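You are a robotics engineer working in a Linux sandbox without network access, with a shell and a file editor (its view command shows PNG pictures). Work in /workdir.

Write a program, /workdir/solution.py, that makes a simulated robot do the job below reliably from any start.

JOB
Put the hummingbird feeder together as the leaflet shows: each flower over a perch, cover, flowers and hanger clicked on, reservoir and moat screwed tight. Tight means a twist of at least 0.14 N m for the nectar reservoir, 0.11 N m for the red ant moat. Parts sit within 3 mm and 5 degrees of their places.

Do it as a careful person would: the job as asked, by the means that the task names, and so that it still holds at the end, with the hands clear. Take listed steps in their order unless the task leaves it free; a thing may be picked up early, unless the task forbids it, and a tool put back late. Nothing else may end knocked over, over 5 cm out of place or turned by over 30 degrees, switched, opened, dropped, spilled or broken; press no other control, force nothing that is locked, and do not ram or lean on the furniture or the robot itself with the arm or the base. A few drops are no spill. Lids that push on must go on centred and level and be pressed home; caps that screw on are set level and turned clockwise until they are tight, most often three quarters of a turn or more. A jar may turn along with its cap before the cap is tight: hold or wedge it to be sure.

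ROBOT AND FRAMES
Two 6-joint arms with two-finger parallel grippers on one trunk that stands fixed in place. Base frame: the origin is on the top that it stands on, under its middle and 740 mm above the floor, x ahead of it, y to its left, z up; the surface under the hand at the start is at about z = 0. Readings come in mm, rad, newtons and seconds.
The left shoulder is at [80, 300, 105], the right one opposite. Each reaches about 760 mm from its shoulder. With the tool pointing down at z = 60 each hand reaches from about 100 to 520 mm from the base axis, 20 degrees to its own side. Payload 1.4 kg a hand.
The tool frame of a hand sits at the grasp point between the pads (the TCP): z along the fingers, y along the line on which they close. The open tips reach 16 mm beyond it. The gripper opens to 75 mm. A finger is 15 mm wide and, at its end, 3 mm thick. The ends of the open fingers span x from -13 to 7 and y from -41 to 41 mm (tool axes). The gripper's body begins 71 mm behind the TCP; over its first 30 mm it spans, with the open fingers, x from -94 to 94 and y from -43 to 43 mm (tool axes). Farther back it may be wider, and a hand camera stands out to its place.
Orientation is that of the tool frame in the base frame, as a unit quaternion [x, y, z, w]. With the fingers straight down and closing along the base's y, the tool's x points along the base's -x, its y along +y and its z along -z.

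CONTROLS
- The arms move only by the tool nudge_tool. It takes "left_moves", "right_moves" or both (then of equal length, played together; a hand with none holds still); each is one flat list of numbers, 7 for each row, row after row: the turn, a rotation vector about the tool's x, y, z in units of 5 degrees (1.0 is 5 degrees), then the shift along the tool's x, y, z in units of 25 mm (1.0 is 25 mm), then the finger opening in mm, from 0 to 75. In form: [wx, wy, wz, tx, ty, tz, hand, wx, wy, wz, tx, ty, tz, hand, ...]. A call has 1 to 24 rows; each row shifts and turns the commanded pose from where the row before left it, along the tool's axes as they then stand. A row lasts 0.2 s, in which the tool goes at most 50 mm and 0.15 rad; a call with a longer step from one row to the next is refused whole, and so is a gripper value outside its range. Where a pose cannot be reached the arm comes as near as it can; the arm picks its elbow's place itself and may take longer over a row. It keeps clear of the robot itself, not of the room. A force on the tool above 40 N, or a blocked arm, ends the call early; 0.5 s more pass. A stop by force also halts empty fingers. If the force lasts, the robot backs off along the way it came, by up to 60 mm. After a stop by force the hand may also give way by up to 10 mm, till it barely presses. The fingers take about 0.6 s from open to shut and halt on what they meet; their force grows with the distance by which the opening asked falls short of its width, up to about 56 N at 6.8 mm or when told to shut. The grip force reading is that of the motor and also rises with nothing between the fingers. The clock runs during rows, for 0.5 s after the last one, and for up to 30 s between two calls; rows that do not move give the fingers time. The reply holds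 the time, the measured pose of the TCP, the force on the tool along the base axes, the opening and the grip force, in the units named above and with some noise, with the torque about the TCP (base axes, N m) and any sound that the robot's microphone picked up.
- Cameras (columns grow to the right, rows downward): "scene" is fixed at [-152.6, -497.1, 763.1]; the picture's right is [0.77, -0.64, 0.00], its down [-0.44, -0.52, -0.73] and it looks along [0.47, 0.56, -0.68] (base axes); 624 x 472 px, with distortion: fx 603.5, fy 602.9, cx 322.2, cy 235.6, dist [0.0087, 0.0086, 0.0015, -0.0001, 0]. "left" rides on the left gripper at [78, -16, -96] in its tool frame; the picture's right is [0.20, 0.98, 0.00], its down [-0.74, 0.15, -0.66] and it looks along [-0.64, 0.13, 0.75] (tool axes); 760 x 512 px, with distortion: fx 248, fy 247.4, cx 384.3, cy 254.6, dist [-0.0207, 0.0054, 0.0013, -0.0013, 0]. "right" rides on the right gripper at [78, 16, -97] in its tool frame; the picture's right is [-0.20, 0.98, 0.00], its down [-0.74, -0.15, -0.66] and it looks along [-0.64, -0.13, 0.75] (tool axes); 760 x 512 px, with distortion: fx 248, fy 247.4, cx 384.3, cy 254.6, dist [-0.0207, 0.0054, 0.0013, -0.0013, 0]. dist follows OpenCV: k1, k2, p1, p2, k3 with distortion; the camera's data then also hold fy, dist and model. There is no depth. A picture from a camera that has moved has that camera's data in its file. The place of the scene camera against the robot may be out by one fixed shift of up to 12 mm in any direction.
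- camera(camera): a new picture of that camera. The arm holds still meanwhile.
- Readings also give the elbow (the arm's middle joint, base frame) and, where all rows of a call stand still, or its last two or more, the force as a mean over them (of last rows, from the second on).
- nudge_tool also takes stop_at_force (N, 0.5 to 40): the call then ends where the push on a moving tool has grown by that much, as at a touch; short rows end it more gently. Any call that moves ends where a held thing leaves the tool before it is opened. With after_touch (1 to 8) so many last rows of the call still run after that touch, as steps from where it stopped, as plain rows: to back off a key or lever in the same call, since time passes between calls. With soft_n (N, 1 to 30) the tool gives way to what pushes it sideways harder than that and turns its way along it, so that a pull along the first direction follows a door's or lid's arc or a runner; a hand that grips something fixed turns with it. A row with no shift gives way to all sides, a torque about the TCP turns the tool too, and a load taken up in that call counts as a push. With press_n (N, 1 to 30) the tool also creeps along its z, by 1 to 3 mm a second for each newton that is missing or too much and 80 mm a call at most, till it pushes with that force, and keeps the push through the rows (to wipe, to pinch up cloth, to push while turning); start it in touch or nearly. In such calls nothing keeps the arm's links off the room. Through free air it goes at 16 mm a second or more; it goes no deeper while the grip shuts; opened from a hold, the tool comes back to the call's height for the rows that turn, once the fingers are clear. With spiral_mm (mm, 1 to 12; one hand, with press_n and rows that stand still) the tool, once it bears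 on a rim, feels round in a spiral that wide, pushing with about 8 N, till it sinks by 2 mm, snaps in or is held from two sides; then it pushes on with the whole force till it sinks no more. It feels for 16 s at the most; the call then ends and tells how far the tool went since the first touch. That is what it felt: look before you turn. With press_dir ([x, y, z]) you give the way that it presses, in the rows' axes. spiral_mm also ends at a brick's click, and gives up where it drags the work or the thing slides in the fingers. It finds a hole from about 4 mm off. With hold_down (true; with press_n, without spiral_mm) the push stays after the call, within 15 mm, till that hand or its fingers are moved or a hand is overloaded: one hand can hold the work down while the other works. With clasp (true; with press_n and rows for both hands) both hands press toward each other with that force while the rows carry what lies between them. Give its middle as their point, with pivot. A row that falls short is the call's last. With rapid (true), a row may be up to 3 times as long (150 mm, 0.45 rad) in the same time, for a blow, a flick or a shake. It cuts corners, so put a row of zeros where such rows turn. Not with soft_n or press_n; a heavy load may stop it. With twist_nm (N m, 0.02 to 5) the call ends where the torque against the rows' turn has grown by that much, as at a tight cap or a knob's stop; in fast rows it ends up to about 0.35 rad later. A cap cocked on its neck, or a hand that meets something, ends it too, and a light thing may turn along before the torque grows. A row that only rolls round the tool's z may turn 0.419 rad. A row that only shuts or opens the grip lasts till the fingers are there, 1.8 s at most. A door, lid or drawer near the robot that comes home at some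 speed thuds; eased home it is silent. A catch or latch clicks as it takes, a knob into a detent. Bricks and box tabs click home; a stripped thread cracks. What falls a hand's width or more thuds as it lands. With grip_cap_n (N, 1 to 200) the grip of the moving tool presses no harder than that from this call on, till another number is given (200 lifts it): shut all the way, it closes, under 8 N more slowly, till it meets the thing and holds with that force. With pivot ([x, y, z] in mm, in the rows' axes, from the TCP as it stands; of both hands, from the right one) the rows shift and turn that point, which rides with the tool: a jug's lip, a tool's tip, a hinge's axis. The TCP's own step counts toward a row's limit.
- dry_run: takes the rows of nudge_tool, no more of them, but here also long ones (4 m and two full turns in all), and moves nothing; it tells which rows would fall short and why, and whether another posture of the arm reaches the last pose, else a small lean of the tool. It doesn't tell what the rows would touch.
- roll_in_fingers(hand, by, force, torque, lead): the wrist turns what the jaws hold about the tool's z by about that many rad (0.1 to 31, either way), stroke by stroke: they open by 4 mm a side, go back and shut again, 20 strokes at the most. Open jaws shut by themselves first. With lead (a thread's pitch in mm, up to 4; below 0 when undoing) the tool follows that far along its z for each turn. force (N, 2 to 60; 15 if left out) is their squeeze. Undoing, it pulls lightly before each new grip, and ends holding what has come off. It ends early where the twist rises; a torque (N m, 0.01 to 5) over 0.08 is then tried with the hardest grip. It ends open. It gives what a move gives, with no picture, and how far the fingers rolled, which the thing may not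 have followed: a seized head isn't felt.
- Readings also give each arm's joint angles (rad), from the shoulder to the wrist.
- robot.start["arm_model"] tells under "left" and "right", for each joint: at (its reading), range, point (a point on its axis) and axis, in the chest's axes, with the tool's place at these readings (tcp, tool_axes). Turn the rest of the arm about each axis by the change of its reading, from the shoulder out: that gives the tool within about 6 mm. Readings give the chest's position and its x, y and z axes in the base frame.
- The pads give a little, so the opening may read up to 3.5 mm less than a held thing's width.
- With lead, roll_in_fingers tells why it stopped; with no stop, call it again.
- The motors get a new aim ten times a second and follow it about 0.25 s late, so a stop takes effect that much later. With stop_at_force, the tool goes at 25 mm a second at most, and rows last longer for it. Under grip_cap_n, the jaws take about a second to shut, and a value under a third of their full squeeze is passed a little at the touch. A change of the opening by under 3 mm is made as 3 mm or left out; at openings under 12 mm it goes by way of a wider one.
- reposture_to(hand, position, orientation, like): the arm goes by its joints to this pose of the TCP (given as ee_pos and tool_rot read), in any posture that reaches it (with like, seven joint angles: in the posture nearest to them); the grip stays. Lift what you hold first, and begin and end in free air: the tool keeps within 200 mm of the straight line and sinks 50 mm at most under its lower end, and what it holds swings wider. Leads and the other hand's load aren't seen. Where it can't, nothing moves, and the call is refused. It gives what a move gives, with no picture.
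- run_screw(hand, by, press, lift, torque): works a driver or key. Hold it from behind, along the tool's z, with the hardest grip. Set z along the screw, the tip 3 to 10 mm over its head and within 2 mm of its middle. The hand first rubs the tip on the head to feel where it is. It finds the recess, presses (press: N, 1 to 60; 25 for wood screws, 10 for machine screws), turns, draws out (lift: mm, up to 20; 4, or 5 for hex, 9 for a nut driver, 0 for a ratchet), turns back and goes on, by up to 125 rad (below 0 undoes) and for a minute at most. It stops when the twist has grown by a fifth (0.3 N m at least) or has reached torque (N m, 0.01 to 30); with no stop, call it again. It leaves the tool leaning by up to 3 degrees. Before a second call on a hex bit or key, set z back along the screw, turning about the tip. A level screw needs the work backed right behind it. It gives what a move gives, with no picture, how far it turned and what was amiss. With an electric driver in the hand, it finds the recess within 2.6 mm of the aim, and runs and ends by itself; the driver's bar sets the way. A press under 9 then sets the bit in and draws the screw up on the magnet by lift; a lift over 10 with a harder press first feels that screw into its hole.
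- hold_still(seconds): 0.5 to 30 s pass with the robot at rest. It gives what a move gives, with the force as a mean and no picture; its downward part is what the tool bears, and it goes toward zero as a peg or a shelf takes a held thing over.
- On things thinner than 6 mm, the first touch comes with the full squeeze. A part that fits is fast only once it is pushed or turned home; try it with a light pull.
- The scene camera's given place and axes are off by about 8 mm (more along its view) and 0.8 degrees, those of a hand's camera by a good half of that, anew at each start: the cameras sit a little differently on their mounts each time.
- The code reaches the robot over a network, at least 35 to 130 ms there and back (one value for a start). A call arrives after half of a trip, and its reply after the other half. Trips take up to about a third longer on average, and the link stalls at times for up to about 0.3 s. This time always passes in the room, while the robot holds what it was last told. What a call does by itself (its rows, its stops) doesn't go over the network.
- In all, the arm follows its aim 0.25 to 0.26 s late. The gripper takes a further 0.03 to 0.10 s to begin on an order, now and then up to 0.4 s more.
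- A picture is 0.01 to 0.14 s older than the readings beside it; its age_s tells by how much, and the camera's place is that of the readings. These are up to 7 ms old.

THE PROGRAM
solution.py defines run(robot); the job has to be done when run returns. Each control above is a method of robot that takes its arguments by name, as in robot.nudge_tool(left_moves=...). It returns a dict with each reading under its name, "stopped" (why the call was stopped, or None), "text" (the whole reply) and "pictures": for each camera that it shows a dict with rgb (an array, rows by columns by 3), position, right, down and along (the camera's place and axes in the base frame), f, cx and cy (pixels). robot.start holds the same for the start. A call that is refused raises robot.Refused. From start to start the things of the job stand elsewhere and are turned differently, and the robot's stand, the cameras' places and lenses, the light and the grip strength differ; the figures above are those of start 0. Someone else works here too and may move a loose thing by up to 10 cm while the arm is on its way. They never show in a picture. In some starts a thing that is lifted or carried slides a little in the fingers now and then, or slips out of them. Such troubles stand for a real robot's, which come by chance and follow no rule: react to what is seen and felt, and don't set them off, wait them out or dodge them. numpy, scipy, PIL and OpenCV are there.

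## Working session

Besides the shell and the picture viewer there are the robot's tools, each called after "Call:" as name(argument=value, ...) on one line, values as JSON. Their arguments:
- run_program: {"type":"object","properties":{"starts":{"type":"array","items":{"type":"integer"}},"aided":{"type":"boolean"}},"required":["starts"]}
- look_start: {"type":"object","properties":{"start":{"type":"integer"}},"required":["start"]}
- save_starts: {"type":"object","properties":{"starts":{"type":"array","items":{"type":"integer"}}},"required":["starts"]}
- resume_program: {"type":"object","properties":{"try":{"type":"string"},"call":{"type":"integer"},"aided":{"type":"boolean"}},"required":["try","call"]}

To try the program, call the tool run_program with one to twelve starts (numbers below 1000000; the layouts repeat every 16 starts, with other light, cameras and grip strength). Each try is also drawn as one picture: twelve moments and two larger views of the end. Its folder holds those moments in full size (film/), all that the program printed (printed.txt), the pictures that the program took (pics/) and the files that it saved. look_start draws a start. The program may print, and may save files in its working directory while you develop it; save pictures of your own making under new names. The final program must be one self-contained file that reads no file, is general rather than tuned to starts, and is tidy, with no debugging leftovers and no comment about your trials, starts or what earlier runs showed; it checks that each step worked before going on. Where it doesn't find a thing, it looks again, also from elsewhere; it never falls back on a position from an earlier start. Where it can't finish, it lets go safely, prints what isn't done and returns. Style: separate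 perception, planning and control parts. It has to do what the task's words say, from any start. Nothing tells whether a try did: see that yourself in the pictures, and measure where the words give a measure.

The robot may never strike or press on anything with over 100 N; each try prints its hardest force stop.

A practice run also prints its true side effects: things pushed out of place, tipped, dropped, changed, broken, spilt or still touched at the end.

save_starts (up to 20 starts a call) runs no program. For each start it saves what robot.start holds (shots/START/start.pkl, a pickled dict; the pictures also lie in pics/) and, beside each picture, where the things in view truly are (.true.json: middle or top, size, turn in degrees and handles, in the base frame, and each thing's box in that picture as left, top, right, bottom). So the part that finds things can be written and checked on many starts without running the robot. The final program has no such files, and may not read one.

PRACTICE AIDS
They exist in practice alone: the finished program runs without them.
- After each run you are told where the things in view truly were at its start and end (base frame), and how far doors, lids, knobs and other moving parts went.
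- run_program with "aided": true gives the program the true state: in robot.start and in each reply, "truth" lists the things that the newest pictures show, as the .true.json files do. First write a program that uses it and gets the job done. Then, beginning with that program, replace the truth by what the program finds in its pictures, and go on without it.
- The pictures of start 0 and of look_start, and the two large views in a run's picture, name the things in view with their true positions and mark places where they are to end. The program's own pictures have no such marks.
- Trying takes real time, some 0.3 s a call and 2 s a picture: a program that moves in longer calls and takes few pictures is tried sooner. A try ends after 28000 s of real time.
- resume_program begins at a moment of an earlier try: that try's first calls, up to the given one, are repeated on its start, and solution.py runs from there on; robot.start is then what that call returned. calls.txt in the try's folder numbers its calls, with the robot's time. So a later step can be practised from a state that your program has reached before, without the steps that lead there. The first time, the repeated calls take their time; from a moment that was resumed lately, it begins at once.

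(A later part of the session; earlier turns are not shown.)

View /tmp/s.png

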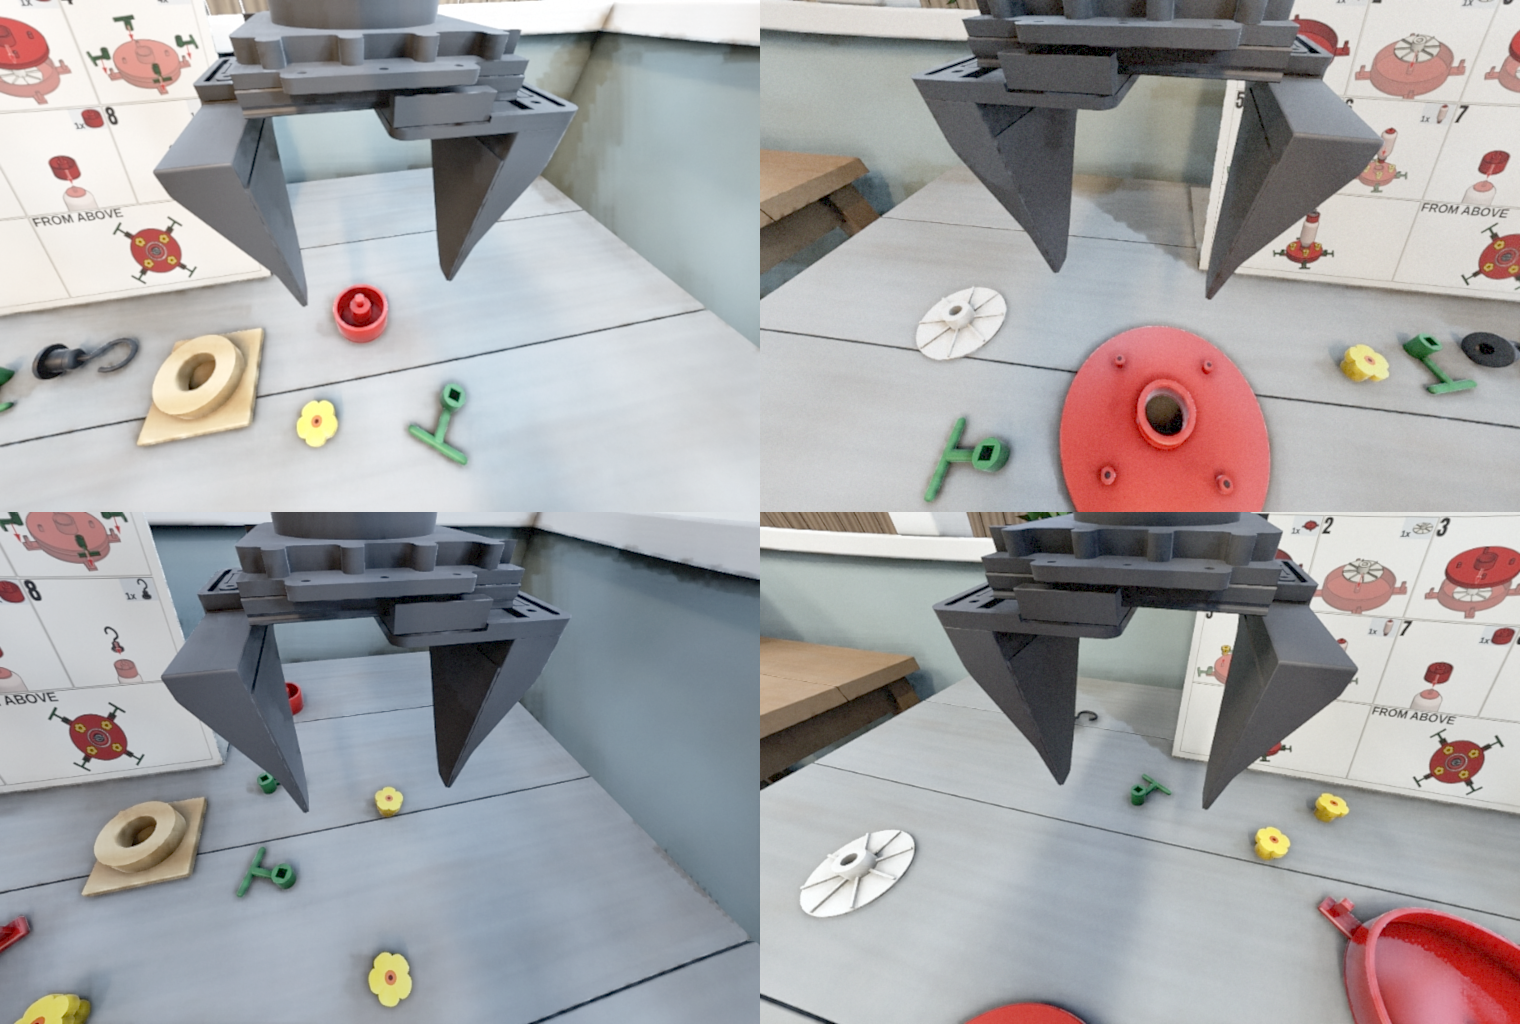

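```bash
cd /workdir; ls; ls dev; wc -l dev/*.py; cat dev/lib1.py
```

```text
dev
lay.py
map.py
pics
runs
shots
solution.py
start0
__pycache__
ba.py
base0.py
eng.py
errm.py
kin0.py
lib1.py
lib2.py
shapes.py
sheet.py
show.py
   84 dev/ba.py
   28 dev/base0.py
  101 dev/eng.py
   40 dev/errm.py
   20 dev/kin0.py
   75 dev/lib1.py
  128 dev/lib2.py
   47 dev/shapes.py
   26 dev/sheet.py
   14 dev/show.py
  563 total
import numpy as np, pickle, time, os
from scipy.spatial.transform import Rotation as Rot
np.set_printoptions(suppress=True,linewidth=200)
def rv(v): return Rot.from_rotvec(v).as_matrix()
def logR(R): return Rot.from_matrix(R).as_rotvec()
def Rx(a): c,s=np.cos(a),np.sin(a); return np.array([[1,0,0],[0,c,-s],[0,s,c]])
def Ry(a): c,s=np.cos(a),np.sin(a); return np.array([[c,0,s],[0,1,0],[-s,0,c]])
def Rz(a): c,s=np.cos(a),np.sin(a); return np.array([[c,-s,0],[s,c,0],[0,0,1]])
DOWN=np.diag([-1.,1,-1])
def down(yaw=0,pitch=0): return Rz(np.radians(yaw))@Ry(-np.radians(pitch))@DOWN
SGN={'left':1,'right':-1}
LO=np.array([-2.58,-1.535,0.035,-1.535,-1.535,-2.059]);HI=np.array([2.58,2.059,3.054,1.535,1.535,2.059])
def q_from(side,j):
    s=-SGN[side]
    return np.array([s*j[0],j[1],j[3],j[4],s*(j[5]-np.pi/2),s*j[6]])
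def fk(side,q):
    p=np.array([60,300*SGN[side],105.]);R=Rz(q[0]);p=p+R@[20,0,0]
    R=R@Ry(q[1]);p=p+R@[0,0,264]
    R=R@Ry(q[2]);p=p+R@[-60,0,245]
    R=R@Ry(q[3]);p=p+R@[0,0,74]
    R=R@Rx(q[4])@Rz(q[5]);return p+R@[44,0,166.3],R
def ik(side,p,R):
    W=p-R@[44,0,166.3]-[60,300*SGN[side],105.]
    q1=np.arctan2(W[1],W[0]);M=Rz(-q1)@R
    phi=np.arctan2(M[0,2],M[2,2])
    if phi<-1: phi+=2*np.pi
    q5=-np.arcsin(np.clip(M[1,2],-1,1));q6=np.arctan2(M[1,0],M[1,1])
    r=np.hypot(W[0],W[1])-20-74*np.sin(phi);z=W[2]-74*np.cos(phi)
    L2=np.hypot(60,245);g=np.arctan2(60,245)
    c=(r*r+z*z-264**2-L2**2)/(2*264*L2)
    if abs(c)>1: return None
    e=np.arccos(c);q2=np.arctan2(r,z)-np.arctan2(L2*np.sin(e),264+L2*c);q3=e+g
    return np.array([q1,q2,q3,phi-q2-q3,q5,q6])
def ok(side,p,R,m=0.02):
    q=ik(side,np.array(p,float),R)
    return q is not None and (q>LO+m).all() and (q<HI-m).all()
LOG=[]
class Arm:
    def __init__(s,robot,side):
        s.r=robot;s.side=side;s.grip=75;s.upd(robot.start);s.cp=s.p.copy();s.cR=s.R.copy()
    def upd(s,d):
        s.d=d;s.p=np.array(d[s.side+'_ee_pos']);s.R=Rot.from_quat(d[s.side+'_tool_rot']).as_matrix();s.q=q_from(s.side,d[s.side+'_joint angles'])
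    def play(s,poses,grip=None,show=True,**kw):
        if grip is not None: s.grip=grip
        for i in range(0,len(poses),24):
            rows=[]
            for p,R in poses[i:i+24]:
                rows+=list(logR(s.cR.T@R)/np.radians(5))+list(s.cR.T@(p-s.cp)/25)+[s.grip];s.cp=p;s.cR=R
            d=s.r.nudge_tool(**{s.side+'_moves':[float(x) for x in rows]},**kw);s.upd(d)
            LOG.append(('move',s.side,dict(cp=s.cp,cR=s.cR,d={k:v for k,v in d.items() if k not in('truth','text')})))
            extra={k:v for k,v in d.items() if not any(t in k for t in('_ee_pos','_tool_rot','_wrist_','_grip_w','_grasp_f','_joint a','_elbow','chest','clock','text','truth','pictures','joints allow')) and v is not None}
            if extra: print('   !',extra)
            if d['stopped']:
                s.cp=s.p.copy();s.cR=s.R.copy();break
        if show: print(s.side,'cmd',s.cp.round(1),'err',(s.p-s.cp).round(1),'dq',np.degrees(s.q-ik(s.side,s.cp,s.cR)).round(2),'F',d[s.side+'_wrist_force'],'w',d[s.side+'_grip_width'],d[s.side+'_grasp_force'])
        return d
    def go(s,p,R,grip=None,step=30,astep=0.12,**kw):
        p=np.array(p,float)
        w=logR(s.cR.T@R);n=int(max(1,np.ceil(np.linalg.norm(p-s.cp)/step),np.ceil(np.linalg.norm(w)/astep)))
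        poses=[(s.cp+(p-s.cp)*i/n,s.cR@rv(w*i/n)) for i in range(1,n+1)]
        if not all(ok(s.side,*x,0.005) for x in poses): print('UNREACHABLE',p);return None
        return s.play(poses,grip,**kw)
    def goj(s,p,R,grip=None,**kw):
        p=np.array(p,float)
        if not ok(s.side,p,R): print('UNREACHABLE',p);return None
        q0=ik(s.side,s.cp,s.cR);q1=ik(s.side,p,R);n=1
        while True:
            poses=[fk(s.side,q0+(q1-q0)*i/n) for i in range(n+1)]
            if all(np.linalg.norm(a[0]-b[0])<40 and np.linalg.norm(logR(a[1].T@b[1]))<0.14 for a,b in zip(poses,poses[1:])): break
            n+=1
        return s.play(poses[1:],grip,**kw)
    def pic(s,tag='',cam=None):
        d=s.r.camera(camera=cam or s.side);LOG.append(('pic',cam or s.side,dict(tag=tag,pic=d['pictures'][cam or s.side],truth=d.get('truth'),q=s.q,p=s.p,R=s.R,w=s.d[s.side+'_grip_width'])));return d
def dump():
    pickle.dump(LOG,open('log.pkl','wb'))
```

```bash
cd /workdir; cat dev/lib2.py
```

```text
import sys;sys.path.insert(0,'/workdir/dev')
from lib1 import rv,logR,Rx,Ry,Rz,down,SGN,LO,HI,q_from,fk,ik,Rot
import numpy as np,pickle,glob,os,cv2
from eng import T,inv,app
D=np.radians
def chain(side,q):
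    p=np.array([60,300*SGN[side],105.]);A=[np.array([0,0,1.])];O=[p];R=Rz(q[0]);p=p+R@[20,0,0];C=[]
    for i,v in((1,[0,0,264]),(2,[-60,0,245]),(3,[0,0,74])):
        A.append(R[:,1]);O.append(p);R=R@Ry(q[i]);n=p+R@v;C.append((p+n)/2);p=n
    A.append(R[:,0]);O.append(p);R=R@Rx(q[4]);A.append(R[:,2]);O.append(p);R=R@Rz(q[5]);C+= [p+R@[0,0,15],p+R@[0,0,70]]
    return np.array(A),np.array(O),np.array(C)
def grav(side,q):
    A,O,C=chain(side,q);m=np.array([1.47,0.98,0.47,0.4,0.6]);t=np.zeros(6)
    for j in range(1,6):
        for k in range(j-1,5): t[j]+=A[j]@np.cross((C[k]-O[j])/1000,[0,0,-9.81*m[k]])
    return t
CAL=dict(right=dict(off=D([-0.07,1.5,-1.0,-1.2,-0.97,-2.35]),base=[0.23,-1.65,0,-2.5,-1,1],comp=D([0,0.03,0.17,0.38,1.1,0])),
 left=dict(off=D([0.58,-0.36,-0.57,-1.8,0.81,5.94]),base=[-0.12,-0.56,0,-15.1,-5.7,-6.7],comp=D([0,0.08,-0.22,0.92,1.72,0])))
def baseT(side):
    b=CAL[side]['base'];B=T(None,[60,300*SGN[side],0]);return B@T(rv(D(b[:3])),b[3:])@inv(B)
def model(side,q):
    c=CAL[side];return baseT(side)@T(*fk(side,q+c['off']+c['comp']*grav(side,q))[::-1])
def solve(side,X,m=0.01):
    c=CAL[side];Y=inv(baseT(side))@X;q0=ik(side,Y[:3,3],Y[:3,:3])
    if q0 is None: return None
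    q=q0-c['off']
    for i in range(2): q=q0-c['off']-c['comp']*grav(side,q)
    return q if (q>LO+m).all() and (q<HI-m).all() else None
SKIP=('_ee_pos','_tool_rot','_wrist_','_grip_w','_grasp_f','_joint a','_elbow','chest','clock','text','truth','pictures','joints allow','mean force','stops so far','stopped in row')
DB=D([.04,.1,.2,.4,.45,.35])
class Rig:
    def __init__(s,robot,resume=None):
        s.r=robot;s.n=0;s.log=[];s.hist={};s.pics=[];s.L=Arm(s,'left');s.R=Arm(s,'right');s.truth={}
        if resume:
            h=pickle.load(open(f'/workdir/runs/{resume[0]}/hist.pkl','rb'));s.hist=h;s.n=resume[1]
            for a,st in zip((s.L,s.R),h[s.n]): a.cp,a.cR,a.grip,a.bias=st;a.upd(st_d) if False else None
        if 'left_ee_pos' in robot.start: s.upd(robot.start)
        if not resume:
            for a in(s.L,s.R): a.cp=a.p.copy();a.cR=a.Rm.copy()
    def upd(s,d):
        s.d=d
        for a in(s.L,s.R): a.upd(d)
    def call(s,name,**kw):
        d=getattr(s.r,name)(**kw);s.n+=1
        if 'left_ee_pos' in d: s.upd(d)
        extra={k:v for k,v in d.items() if not any(t in k for t in SKIP) and v is not None and k!='taken'}
        if extra: print(f'   [{s.n}]',str(extra).replace('; the commanded pose is now the measured one','')[:260])
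        if 'left_ee_pos' in d: s.log.append((name,{k:v for k,v in kw.items() if 'moves' not in k},[(a.qc,a.q,a.F,a.M,d.get(a.side+'_mean force')) for a in(s.L,s.R)]));pickle.dump(s.log,open('calls.pkl','wb'))
        return d
    def save(s):
        s.hist[s.n]=[(a.cp,a.cR,a.grip,a.bias.copy()) for a in(s.L,s.R)];pickle.dump(s.hist,open('hist.pkl','wb'))
    def mark(s,tag):
        s.call('hold_still',seconds=0.5);s.save();print('== MARK',tag,s.n)
    def pic(s,cam,tag='',names=()):
        d=s.call('camera',camera=cam);p=d['pictures'][cam];a=s.L if cam=='left' else s.R
        s.pics.append(dict(cam=cam,tag=tag,pic=p,q=a.q,w=a.w,truth=d.get('truth')));pickle.dump(s.pics,open('pics.pkl','wb'))
        for t in d.get('truth') or []:
            if any(n in t['name'] for n in names) and np.linalg.norm(np.array(t['centre'][:2])-a.X[:2,3])<(330 if t['name'] not in('green perch','yellow flower port') else 40): print('     T',tag,t['name'],t['centre'],'yaw',t['yaw'],'tilt',t['tilt'],t['foot_top_z'])
        return d
class Arm:
    def __init__(s,rig,side): s.g=rig;s.side=side;s.grip=75;s.bias=np.zeros(6);s.slack=np.zeros(6)
    def upd(s,d):
        k=s.side;s.p=np.array(d[k+'_ee_pos']);s.Rm=Rot.from_quat(d[k+'_tool_rot']).as_matrix();s.q=q_from(k,d[k+'_joint angles'])
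        q=ik(k,s.p,s.Rm)
        s.w=d[k+'_grip_width'];s.gf=d[k+'_grasp_force'];s.F=np.array(d[k+'_wrist_force']);s.M=np.array(d[k+'_wrist_torque']);s.X=model(k,s.q)
    @property
    def qc(s): return ik(s.side,s.cp,s.cR)
    @property
    def Xc(s): return model(s.side,s.qc-s.bias)
    def rep(s,tag,X=None):
        e='' if X is None else f'err {(s.X[:3,3]-X[:3,3]).round(1)} {np.degrees(logR(s.X[:3,:3]@X[:3,:3].T)).round(1)}'
        print(f'[{s.g.n}]',s.side[0],tag,'p',s.X[:3,3].round(1),e,'F',s.F,'M',s.M,'w',s.w,s.gf)
    def rows(s,qs):
        rows=[]
        for q in qs:
            s.slack=np.clip(s.slack+q+s.bias-s.qc,-DB,DB);p,R=fk(s.side,q+s.bias);rows+=list(logR(s.cR.T@R)/D(5))+list(s.cR.T@(p-s.cp)/25)+[s.grip];s.cp=p;s.cR=R
        return [float(x) for x in rows]
    def resync(s): s.cp=s.p.copy();s.cR=s.Rm.copy();s.bias=np.zeros(6);s.slack=np.zeros(6)
    def play(s,qs,**kw):
        for i in range(0,len(qs),24):
            d=s.g.call('nudge_tool',**{s.side+'_moves':s.rows(qs[i:i+24])},**kw)
            if d['stopped']: s.resync();break
        return d
    def line(s,X,step=25,astep=.1,grip=None,**kw):
        if grip is not None: s.grip=grip
        A=s.Xc;w=logR(A[:3,:3].T@X[:3,:3]);n=int(max(1,np.ceil(np.linalg.norm(X[:3,3]-A[:3,3])/step),np.ceil(np.linalg.norm(w)/astep)))
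        qs=[solve(s.side,T(A[:3,:3]@rv(w*i/n),A[:3,3]+(X[:3,3]-A[:3,3])*i/n)) for i in range(1,n+1)]
        assert all(q is not None for q in qs),'unreachable line'
        return s.play(qs+qs[-1:],**kw)
    def joint(s,X,grip=None,**kw):
        if grip is not None: s.grip=grip
        q1=solve(s.side,X);assert q1 is not None,'unreachable'
        s.bias=np.zeros(6);q0=s.qc;n=1
        while True:
            qs=[q0+(q1-q0)*i/n for i in range(n+1)];P=[fk(s.side,q) for q in qs]
            if all(np.linalg.norm(a[0]-b[0])<35 and np.linalg.norm(logR(a[1].T@b[1]))<0.13 for a,b in zip(P,P[1:])): break
            n+=1
        return s.play(qs[1:]+[q1],**kw)
    def settle(s,X,n=4,tol=.8):
        q=solve(s.side,X);es=[]
        for i in range(n):
            es.append(round(np.linalg.norm(s.X[:3,3]-X[:3,3]),1))
            if es[-1]<tol and abs(q-s.q).max()<D(.7): break
            e=q-s.q;s.bias=s.qc-q+np.where(abs(e)>D(.1),.9*e+DB*np.sign(e)-s.slack,0);s.bias=np.clip(s.bias,-D(3),D(3));s.play([q,q])
        s.rep(f'settle{[float(e) for e in es]}',X)
    def hand(s,w,**kw):
        s.grip=w;d=s.g.call('nudge_tool',**{s.side+'_moves':[0,0,0,0,0,0,w]*2},**kw);s.rep('hand');return d
    def dn(s): return [float(x) for x in -s.X[2,:3]]
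    def turn(s,c,deg,step=5,dz=0,**kw):
        A=s.Xc;n=int(np.ceil(abs(deg)/step));C=T(None,c)
        qs=[solve(s.side,up(C@T(Rz(D(deg*i/n)))@inv(C)@A,dz*i/n)) for i in range(1,n+1)];assert all(q is not None for q in qs),'turn'
        y0=s.X[:3,:3];d=s.play(qs,**kw);s.rep('turn %.1f'%np.degrees(logR(s.X[:3,:3]@y0.T)[2]));return d
    def press(s,n,rows=8,**kw):
        d=s.g.call('nudge_tool',**{s.side+'_moves':[0,0,0,0,0,0,s.grip]*rows},press_n=n,press_dir=s.dn(),**kw);s.rep(f'press{n}')
        return d
def P(p,yaw=0,pitch=0): return T(down(yaw,pitch),p)
def up(X,h): return T(None,[0,0,h])@X
K=np.array([350,350,350,11,11,11.])
def tq(side,q,p,F):
    A,O,C=chain(side,q);return np.array([a@np.cross((p-o)/1000,F) for a,o in zip(A,O)])
def push(s,X,f,f0,ahead=0,rows=4):
    """hold orientation of X, zero lateral force, f down"""
    c=CAL[s.side]['comp'];p=X[:3,3]+X[:3,2]*ahead
    t0=tq(s.side,s.q,p,[0,0,-f0]);t1=tq(s.side,s.q,p,[0,0,-f])
    now=model(s.side,s.q-c*t0);Y=T(X[:3,:3],app(now,[0,0,ahead])-X[:3,2]*ahead)
    q=solve(s.side,Y)+t1*(c+1/K);s.bias=np.zeros(6);q0=s.qc
    d=s.play([q0+(q-q0)*k/rows for k in range(1,rows+1)]+[q,q,q]);now=model(s.side,s.q-c*t1)
    print('   push',f,'p',now[:3,3].round(1),'rot',np.degrees(logR(now[:3,:3]@X[:3,:3].T)).round(1),'F',d.get(s.side+'_mean force'),'M',s.M);return d
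```

```bash
cd /workdir; cat dev/eng.py; cat dev/shapes.py
```

```text
import numpy as np, cv2
from scipy.spatial.transform import Rotation as Rot
def T(R=None,p=(0,0,0)):
    M=np.eye(4);M[:3,3]=p
    if R is not None: M[:3,:3]=R
    return M
def inv(M): return T(M[:3,:3].T,-M[:3,:3].T@M[:3,3])
def app(M,P): return np.asarray(P,float)@M[:3,:3].T+M[:3,3]
def rv(v): return cv2.Rodrigues(np.asarray(v,float))[0]
def Rz(a): c,s=np.cos(a),np.sin(a); return np.array([[c,-s,0],[s,c,0],[0,0,1]])
def skin(rings):
    rings=np.asarray(rings,float);m,n,_=rings.shape
    V=np.vstack([rings.reshape(-1,3),rings[0].mean(0),rings[-1].mean(0)])
    i=np.arange(n);j=(i+1)%n;F=[np.c_[np.full(n,m*n),j,i],np.c_[np.full(n,m*n+1),(m-1)*n+i,(m-1)*n+j]]
    for k in range(m-1):
        a,b=k*n,(k+1)*n;F+=[np.c_[a+i,a+j,b+j],np.c_[a+i,b+j,b+i]]
    return V,np.vstack(F)
def lathe(prof,n=32,at=(0,0)):
    a=np.arange(n)*2*np.pi/n;k=1+(np.pi/n)**2/3
    return skin([np.c_[at[0]+k*r*np.cos(a),at[1]+k*r*np.sin(a),np.full(n,z)] for r,z in prof])
def prism(poly,z0,z1): return skin([np.c_[poly,np.full(len(poly),z)] for z in(z0,z1)])
def rect(x0,x1,y0,y1): return np.array([[x0,y0],[x1,y0],[x1,y1],[x0,y1]],float)
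def tube(path,r,n=12):
    path=np.asarray(path,float);t=np.gradient(path,axis=0);t/=np.linalg.norm(t,axis=1)[:,None]
    a=np.arange(n)*2*np.pi/n;y=np.array([0,1.,0]);u=np.cross(y,t)
    return skin([p+r*(np.outer(np.cos(a),x)+np.outer(np.sin(a),y)) for p,x in zip(path,u)])
def moved(piece,M): return app(M,piece[0]),piece[1]
class Mesh:
    def __init__(s,pieces):
        off=np.cumsum([0]+[len(v) for v,f in pieces])
        s.V=np.vstack([v for v,f in pieces]);s.F=np.vstack([f+o for (v,f),o in zip(pieces,off)])
        a,b,c=s.V[s.F].transpose(1,0,2);n=np.cross(b-a,c-a);s.N=n/(np.linalg.norm(n,axis=1)[:,None]+1e-12);s.D=(s.N*a).sum(1)
        e=np.vstack([s.F[:,[0,1]],s.F[:,[1,2]],s.F[:,[2,0]]]);f=np.tile(np.arange(len(s.F)),3)
        o=np.lexsort((e[:,0]>e[:,1],e.max(1),e.min(1)));E=e[o][::2];EF=f[o].reshape(-1,2)
        d=(s.N[EF[:,0]]*s.N[EF[:,1]]).sum(1);k=d<0.99999
        s.E=E[k];s.EF=EF[k];s.crease=d[k]<0.72
        s.mid=(s.V.min(0)+s.V.max(0))/2;s.rad=np.linalg.norm(s.V-s.mid,axis=1).max()
class Cam:
    def __init__(s,pic):
        s.rgb=pic['rgb'];s.f=np.array([pic['f'],pic['fy']]);s.c=np.array([pic['cx'],pic['cy']]);s.k=np.array(pic['dist'],float)
        U,_,Vt=np.linalg.svd(np.array([pic['right'],pic['down'],pic['along']]).T);s.T=T(U@Vt,pic['position']);s.T0=s.T.copy()
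        s._lab=None
    @property
    def lab(s):
        if s._lab is None: s._lab=cv2.cvtColor(s.rgb.astype(np.float32)/255,cv2.COLOR_RGB2Lab)
        return s._lab
    def pix(s,c):
        x,y=c[...,0]/c[...,2],c[...,1]/c[...,2];k1,k2,p1,p2,k3=s.k;r2=x*x+y*y;k=1+r2*(k1+r2*(k2+r2*k3))
        return np.stack([x*k+2*p1*x*y+p2*(r2+2*x*x),y*k+p1*(r2+2*y*y)+2*p2*x*y],-1)*s.f+s.c
    def proj(s,P): return s.pix(app(inv(s.T),P))
    def rays(s,u):
        K=np.array([[s.f[0],0,s.c[0]],[0,s.f[1],s.c[1]],[0,0,1]]);x=cv2.undistortPoints(np.asarray(u,float).reshape(-1,1,2),K,s.k)[:,0]
        return np.c_[x,np.ones(len(x))]@s.T[:3,:3].T
    def onplane(s,u,z):
        d=s.rays(u);return s.T[:3,3]+d*((z-s.T[2,3])/d[:,2])[:,None]
def cast(xy,bodies):
    """bodies: (mesh, pose in camera). returns depth, index of the nearest body"""
    depth=np.full(len(xy),1e6);who=np.full(len(xy),-1)
    if not len(xy): return depth,who
    lo,hi=xy.min(0),xy.max(0);x32=xy.astype(np.float32)
    for b,(m,M) in enumerate(bodies):
        V=app(M,m.V);eye=-M[:3,:3].T@M[:3,3]
        F=m.F[m.N@eye>m.D];F=F[(V[F,2]>5).all(1)];z=V[F,2];t=V[F,:2]/z[...,None]
        a,c=t.min(1),t.max(1);k=((a<=hi)&(c>=lo)).all(1)
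        if not k.any(): continue
        t,z,a,c=t[k],z[k],a[k].astype(np.float32),c[k].astype(np.float32)
        i,j=np.nonzero((x32[:,None,0]>=a[:,0])&(x32[:,None,0]<=c[:,0])&(x32[:,None,1]>=a[:,1])&(x32[:,None,1]<=c[:,1]))
        d=t[j]-xy[i,None];e=d[:,[1,2,0]];g=d[:,[2,0,1]];w=e[...,0]*g[...,1]-e[...,1]*g[...,0]
        S=w.sum(1);w=w/np.where(abs(S)<1e-14,1e-14,S)[:,None];k=(w>=-1e-9).all(1)&(abs(S)>1e-14)
        zz=np.full(len(xy),1e6);np.minimum.at(zz,i[k],1/(w[k]/z[j[k]]).sum(1))
        near=zz<depth;depth[near]=zz[near];who[near]=b
    return depth,who
def outline(cam,bodies,b,spacing=3.):
    m,M=bodies[b];eye=-M[:3,:3].T@M[:3,3];front=(m.N@eye>m.D)[m.EF]
    rim=front[:,0]!=front[:,1];sel=rim|(front.all(1)&m.crease)
    E=np.where(front[:,:1],m.E,m.E[:,::-1])[sel];rim=rim[sel];V=app(M,m.V)
    k=(V[E,2]>20).all(1)&(abs(V[E,:2]/V[E,2:]).max((1,2))<2);E,rim=E[k],rim[k]
    if not len(E): return None
    u=cam.pix(V[E]);d=u[:,1]-u[:,0];l=np.linalg.norm(d,axis=1)+1e-9;cum=np.cumsum(l)
    s=np.arange(spacing/2,cum[-1],spacing);i=np.searchsorted(cum,s);t=1-(cum[i]-s)/l[i]
    C=V[E[i,0]]*(1-t[:,None])+V[E[i,1]]*t[:,None];n=np.c_[-d[i,1],d[i,0]]/l[i,None];u=cam.pix(C);h,w=cam.rgb.shape[:2]
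    k=(u>5).all(1)&(u[:,0]<w-6)&(u[:,1]<h-6);i,t,C,n,u=i[k],t[k],C[k],n[k],u[k]
    xy=C[:,:2]/C[:,2:];o=n/cam.f
    depth,who=cast(np.vstack([xy+0.05*o,xy-0.05*o,xy+2*o,xy-2*o]),bodies);depth=depth.reshape(4,-1);who=who.reshape(4,-1)
    k=(np.maximum(depth[0],depth[1])>C[:,2]-0.6)&(who[3]==b)&((who[2]==b)|(depth[2]>C[:,2]-1))
    return dict(E=E[i[k]],t=t[k],u=u[k],n=n[k],rim=rim[i[k]],behind=who[2][k],C=C[k])
def profiles(img,u,n,R,step=0.5):
    s=np.arange(-R-1.5,R+1.51,step);tg=np.c_[n[:,1],-n[:,0]]
    P=(u[:,None,None]+s[None,:,None,None]*n[:,None,None]+np.array([-1.,0,1])[None,None,:,None]*tg[:,None,None]).astype(np.float32)
    v=cv2.remap(img,P.reshape(len(u),-1,2),None,cv2.INTER_LINEAR,borderMode=cv2.BORDER_REPLICATE).reshape(len(u),len(s),3,-1).mean(2)
    return s[2:-2],(v[:,4:]-v[:,:-4]+v[:,3:-1]-v[:,1:-3])/3
def measure(cam,o,R,hue=None,plain=None,wl=0.6):
    s,g=profiles(cam.lab,o['u'],o['n'],R)
    e=np.linalg.norm(g*[wl,1,1],axis=2)
    if hue is not None:
        drop=-(g@np.array(hue,float));e=np.where(plain[:,None],np.sqrt(np.maximum(drop,0)*e),e)
    pk=(e[:,1:-1]>=e[:,:-2])&(e[:,1:-1]>e[:,2:]);sc=pk*e[:,1:-1]*np.exp(-0.5*(s[1:-1]/R)**2)
    j=sc.argmax(1)+1;r=np.arange(len(j));a,b,c=e[r,j-1],e[r,j],e[r,j+1]
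    off=s[j]+0.25*(a-c)/np.minimum(a-2*b+c,-1e-6)
    ok=sc.max(1)>0
    return np.where(ok,off,0),np.where(ok,b,0)
from eng import *
P0=dict(
 basin=dict(R=67,Ri=64,H=26,Rb=67,zf=5,Rf=63.5,rp=5,hp=19.5,lw=8.5,lr=92.3,lh=4.1,pr=84,pw=3.4,ph=20.7),
 cover=dict(R=70.5,h0=6,h=9.5,hd=10.5,Rc=18.7,Ri=14.5,H=29,sr=48.5,rs=3.8,sh=18.5,st=20,rd=2),
 baffle=dict(R=35,h=2.5,Rh=10,Ri=5.3,H=18),
 perch=dict(R=7.8,H=19,hw=3.7,aw=2.9,ah=3.5,bx=32,br=2.9,bl=22,bz=3),
 flower=dict(pc=7.2,pr=7,H=22,h=14,rs=8.7,ro=3.7),
 moat=dict(R=24,Ri=21,H=26,zf=4.5,rp=9,hp=28,rq=3.8,hq=39.5),
 hanger=dict(R=14,h=3,rb=8.5,hb=17,rc=6.5,hc=19.5,w=2.2,zc=46,rr=14,z0=27.5,a0=-0.7,a1=3.56),
 block=dict(w=40,h=7,R=30,Ri=14.7,H=26),
 bottle=dict(rn=13.9,z1=17,rf=18.3,z2=21,r2=14.5,z3=25,R=29,z4=50,z5=121.3,r6=25,z6=129,r7=18.6,z7=132.5,z8=135.3,rs=3.8,H=149))
PH=0
class D:
    def __init__(s,d): s.__dict__.update(d)
def pieces(kind,d):
    p=D(d)
    if kind=='basin':
        out=[lathe([(p.Rb,0),(p.R,p.H),(p.Ri,p.H),(p.Rf,p.zf)],72),lathe([(p.rp,p.zf),(p.rp,p.hp)],16)]
        for k in range(4):
            M=T(Rz(k*np.pi/2+np.pi/4));sq=lambda w,z:np.c_[rect(p.pr-w,p.pr+w,-w,w),[z]*4]
            out+=[moved(prism(rect(65,p.lr,-p.lw,p.lw),0,p.lh),M),moved(skin([sq(p.pw,p.lh),sq(p.pw,p.ph)]),M)]
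        return out
    if kind=='cover':
        return [lathe([(p.R,p.h0),(p.R,p.h),(p.Rc,p.hd),(p.Rc,p.H),(p.Ri,p.H),(p.Ri,1)],72)]+[lathe([(p.rs,p.h),(p.rs,p.sh),(3,p.st),(p.rd,p.st),(p.rd,p.st+.1)],16,(p.sr*np.cos(a),p.sr*np.sin(a))) for a in np.arange(4)*np.pi/2+np.pi/4]
    if kind=='baffle': return [lathe([(p.R,0),(p.R,p.h),(p.Rh,p.h),(p.Rh,p.H),(p.Ri,p.H),(p.Ri,1)],40)]
    if kind=='perch':
        a=np.arange(24)*np.pi/12;c=np.c_[np.cos(a),np.sin(a)];sq=c/abs(c).max(1)[:,None]*p.hw;ring=lambda xy,z:np.c_[xy,np.full(24,z)]
        bar=lathe([(p.br*.5,-p.bl+.4),(p.br*.87,-p.bl+1.5),(p.br,-p.bl+3),(p.br,p.bl-3),(p.br*.87,p.bl-1.5),(p.br*.5,p.bl-.4)],12)
        return [skin([ring(c*p.R,0),ring(c*p.R,p.H),ring(sq,p.H),ring(sq,1)]),moved(lathe([(p.aw,6),(p.aw,p.bx)],12),T(rv([0,np.pi/2,0]),(0,0,p.ah))),moved(bar,T(rv([np.pi/2,0,0]),(p.bx,0,p.bz)))]
    if kind=='flower':
        a=np.arange(48)*np.pi/24;b=(a+PH)%(np.pi/3)-np.pi/6;r=p.pc*np.cos(b)+np.sqrt(p.pr**2-(p.pc*np.sin(b))**2)
        return [prism(np.c_[r*np.cos(a),r*np.sin(a)],p.h,p.H),lathe([(p.rs,0),(p.rs,p.h)],24),lathe([(p.ro,p.H),(p.ro,p.H+.1)],16)]
    if kind=='moat': return [lathe([(p.R,0),(p.R,p.H),(p.Ri,p.H),(p.Ri,p.zf),(p.rp,p.zf),(p.rp,p.hp),(p.rq,p.hp),(p.rq,p.hq)],40)]
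    if kind=='hanger':
        a=np.linspace(p.a0,p.a1,20);path=np.vstack([[0,0,p.hc],[0,0,p.z0],np.c_[p.rr*np.cos(a+0),0*a,p.zc+p.rr*np.sin(a)]])
        return [lathe([(p.R,0),(p.R,p.h),(p.rb,p.h),(p.rb,p.hb),(p.rc,p.hc)],24),tube(path,p.w)]
    if kind=='block': return [prism(rect(-p.w,p.w,-p.w,p.w),0,p.h),lathe([(p.R,p.h),(p.R,p.H),(p.Ri,p.H),(p.Ri,p.h)],40)]
    if kind=='bottle': return [lathe([(p.rn,0),(p.rn,p.z1),(p.rf,p.z1),(p.rf,p.z2),(p.r2,p.z2),(p.r2,p.z3),(p.R,p.z4),(p.R,p.z5),(p.r6,p.z6),(p.r7,p.z7),(p.r7,p.z8),(p.rs,p.z8),(p.rs,p.H)],32)]
def fingers(w):
    out=[]
    for sg in(1,-1):
        rings=[np.c_[rect(x0,x1,w/2,w/2+t),[z]*4] for z,x0,x1,t in((-72,-94,9,30),(-56,-94,9,28),(-42,-62,9,20),(-10,-26,9,9),(16.5,-6,8,3.5))]
        if sg<0: rings=[(r*[1,-1,1])[::-1] for r in rings]
        out.append(skin(rings))
    return Mesh(out+[prism(rect(-94,9,-55,55),-95,-65)])
KIND={'feeder basin':'basin','white baffle ring':'baffle','green perch':'perch','feeder cover':'cover','yellow flower port':'flower','nectar reservoir':'bottle','red ant moat':'moat','hanger':'hanger','drying block':'block'}
HUE=dict(basin=(0,.85,.5),cover=(0,.85,.5),moat=(0,.85,.5),perch=(0,-.85,.5),flower=(0,0,1),block=(0,.1,1),bottle=(0.,1,0),baffle=(1,0,0),hanger=(-1,0,0))
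```

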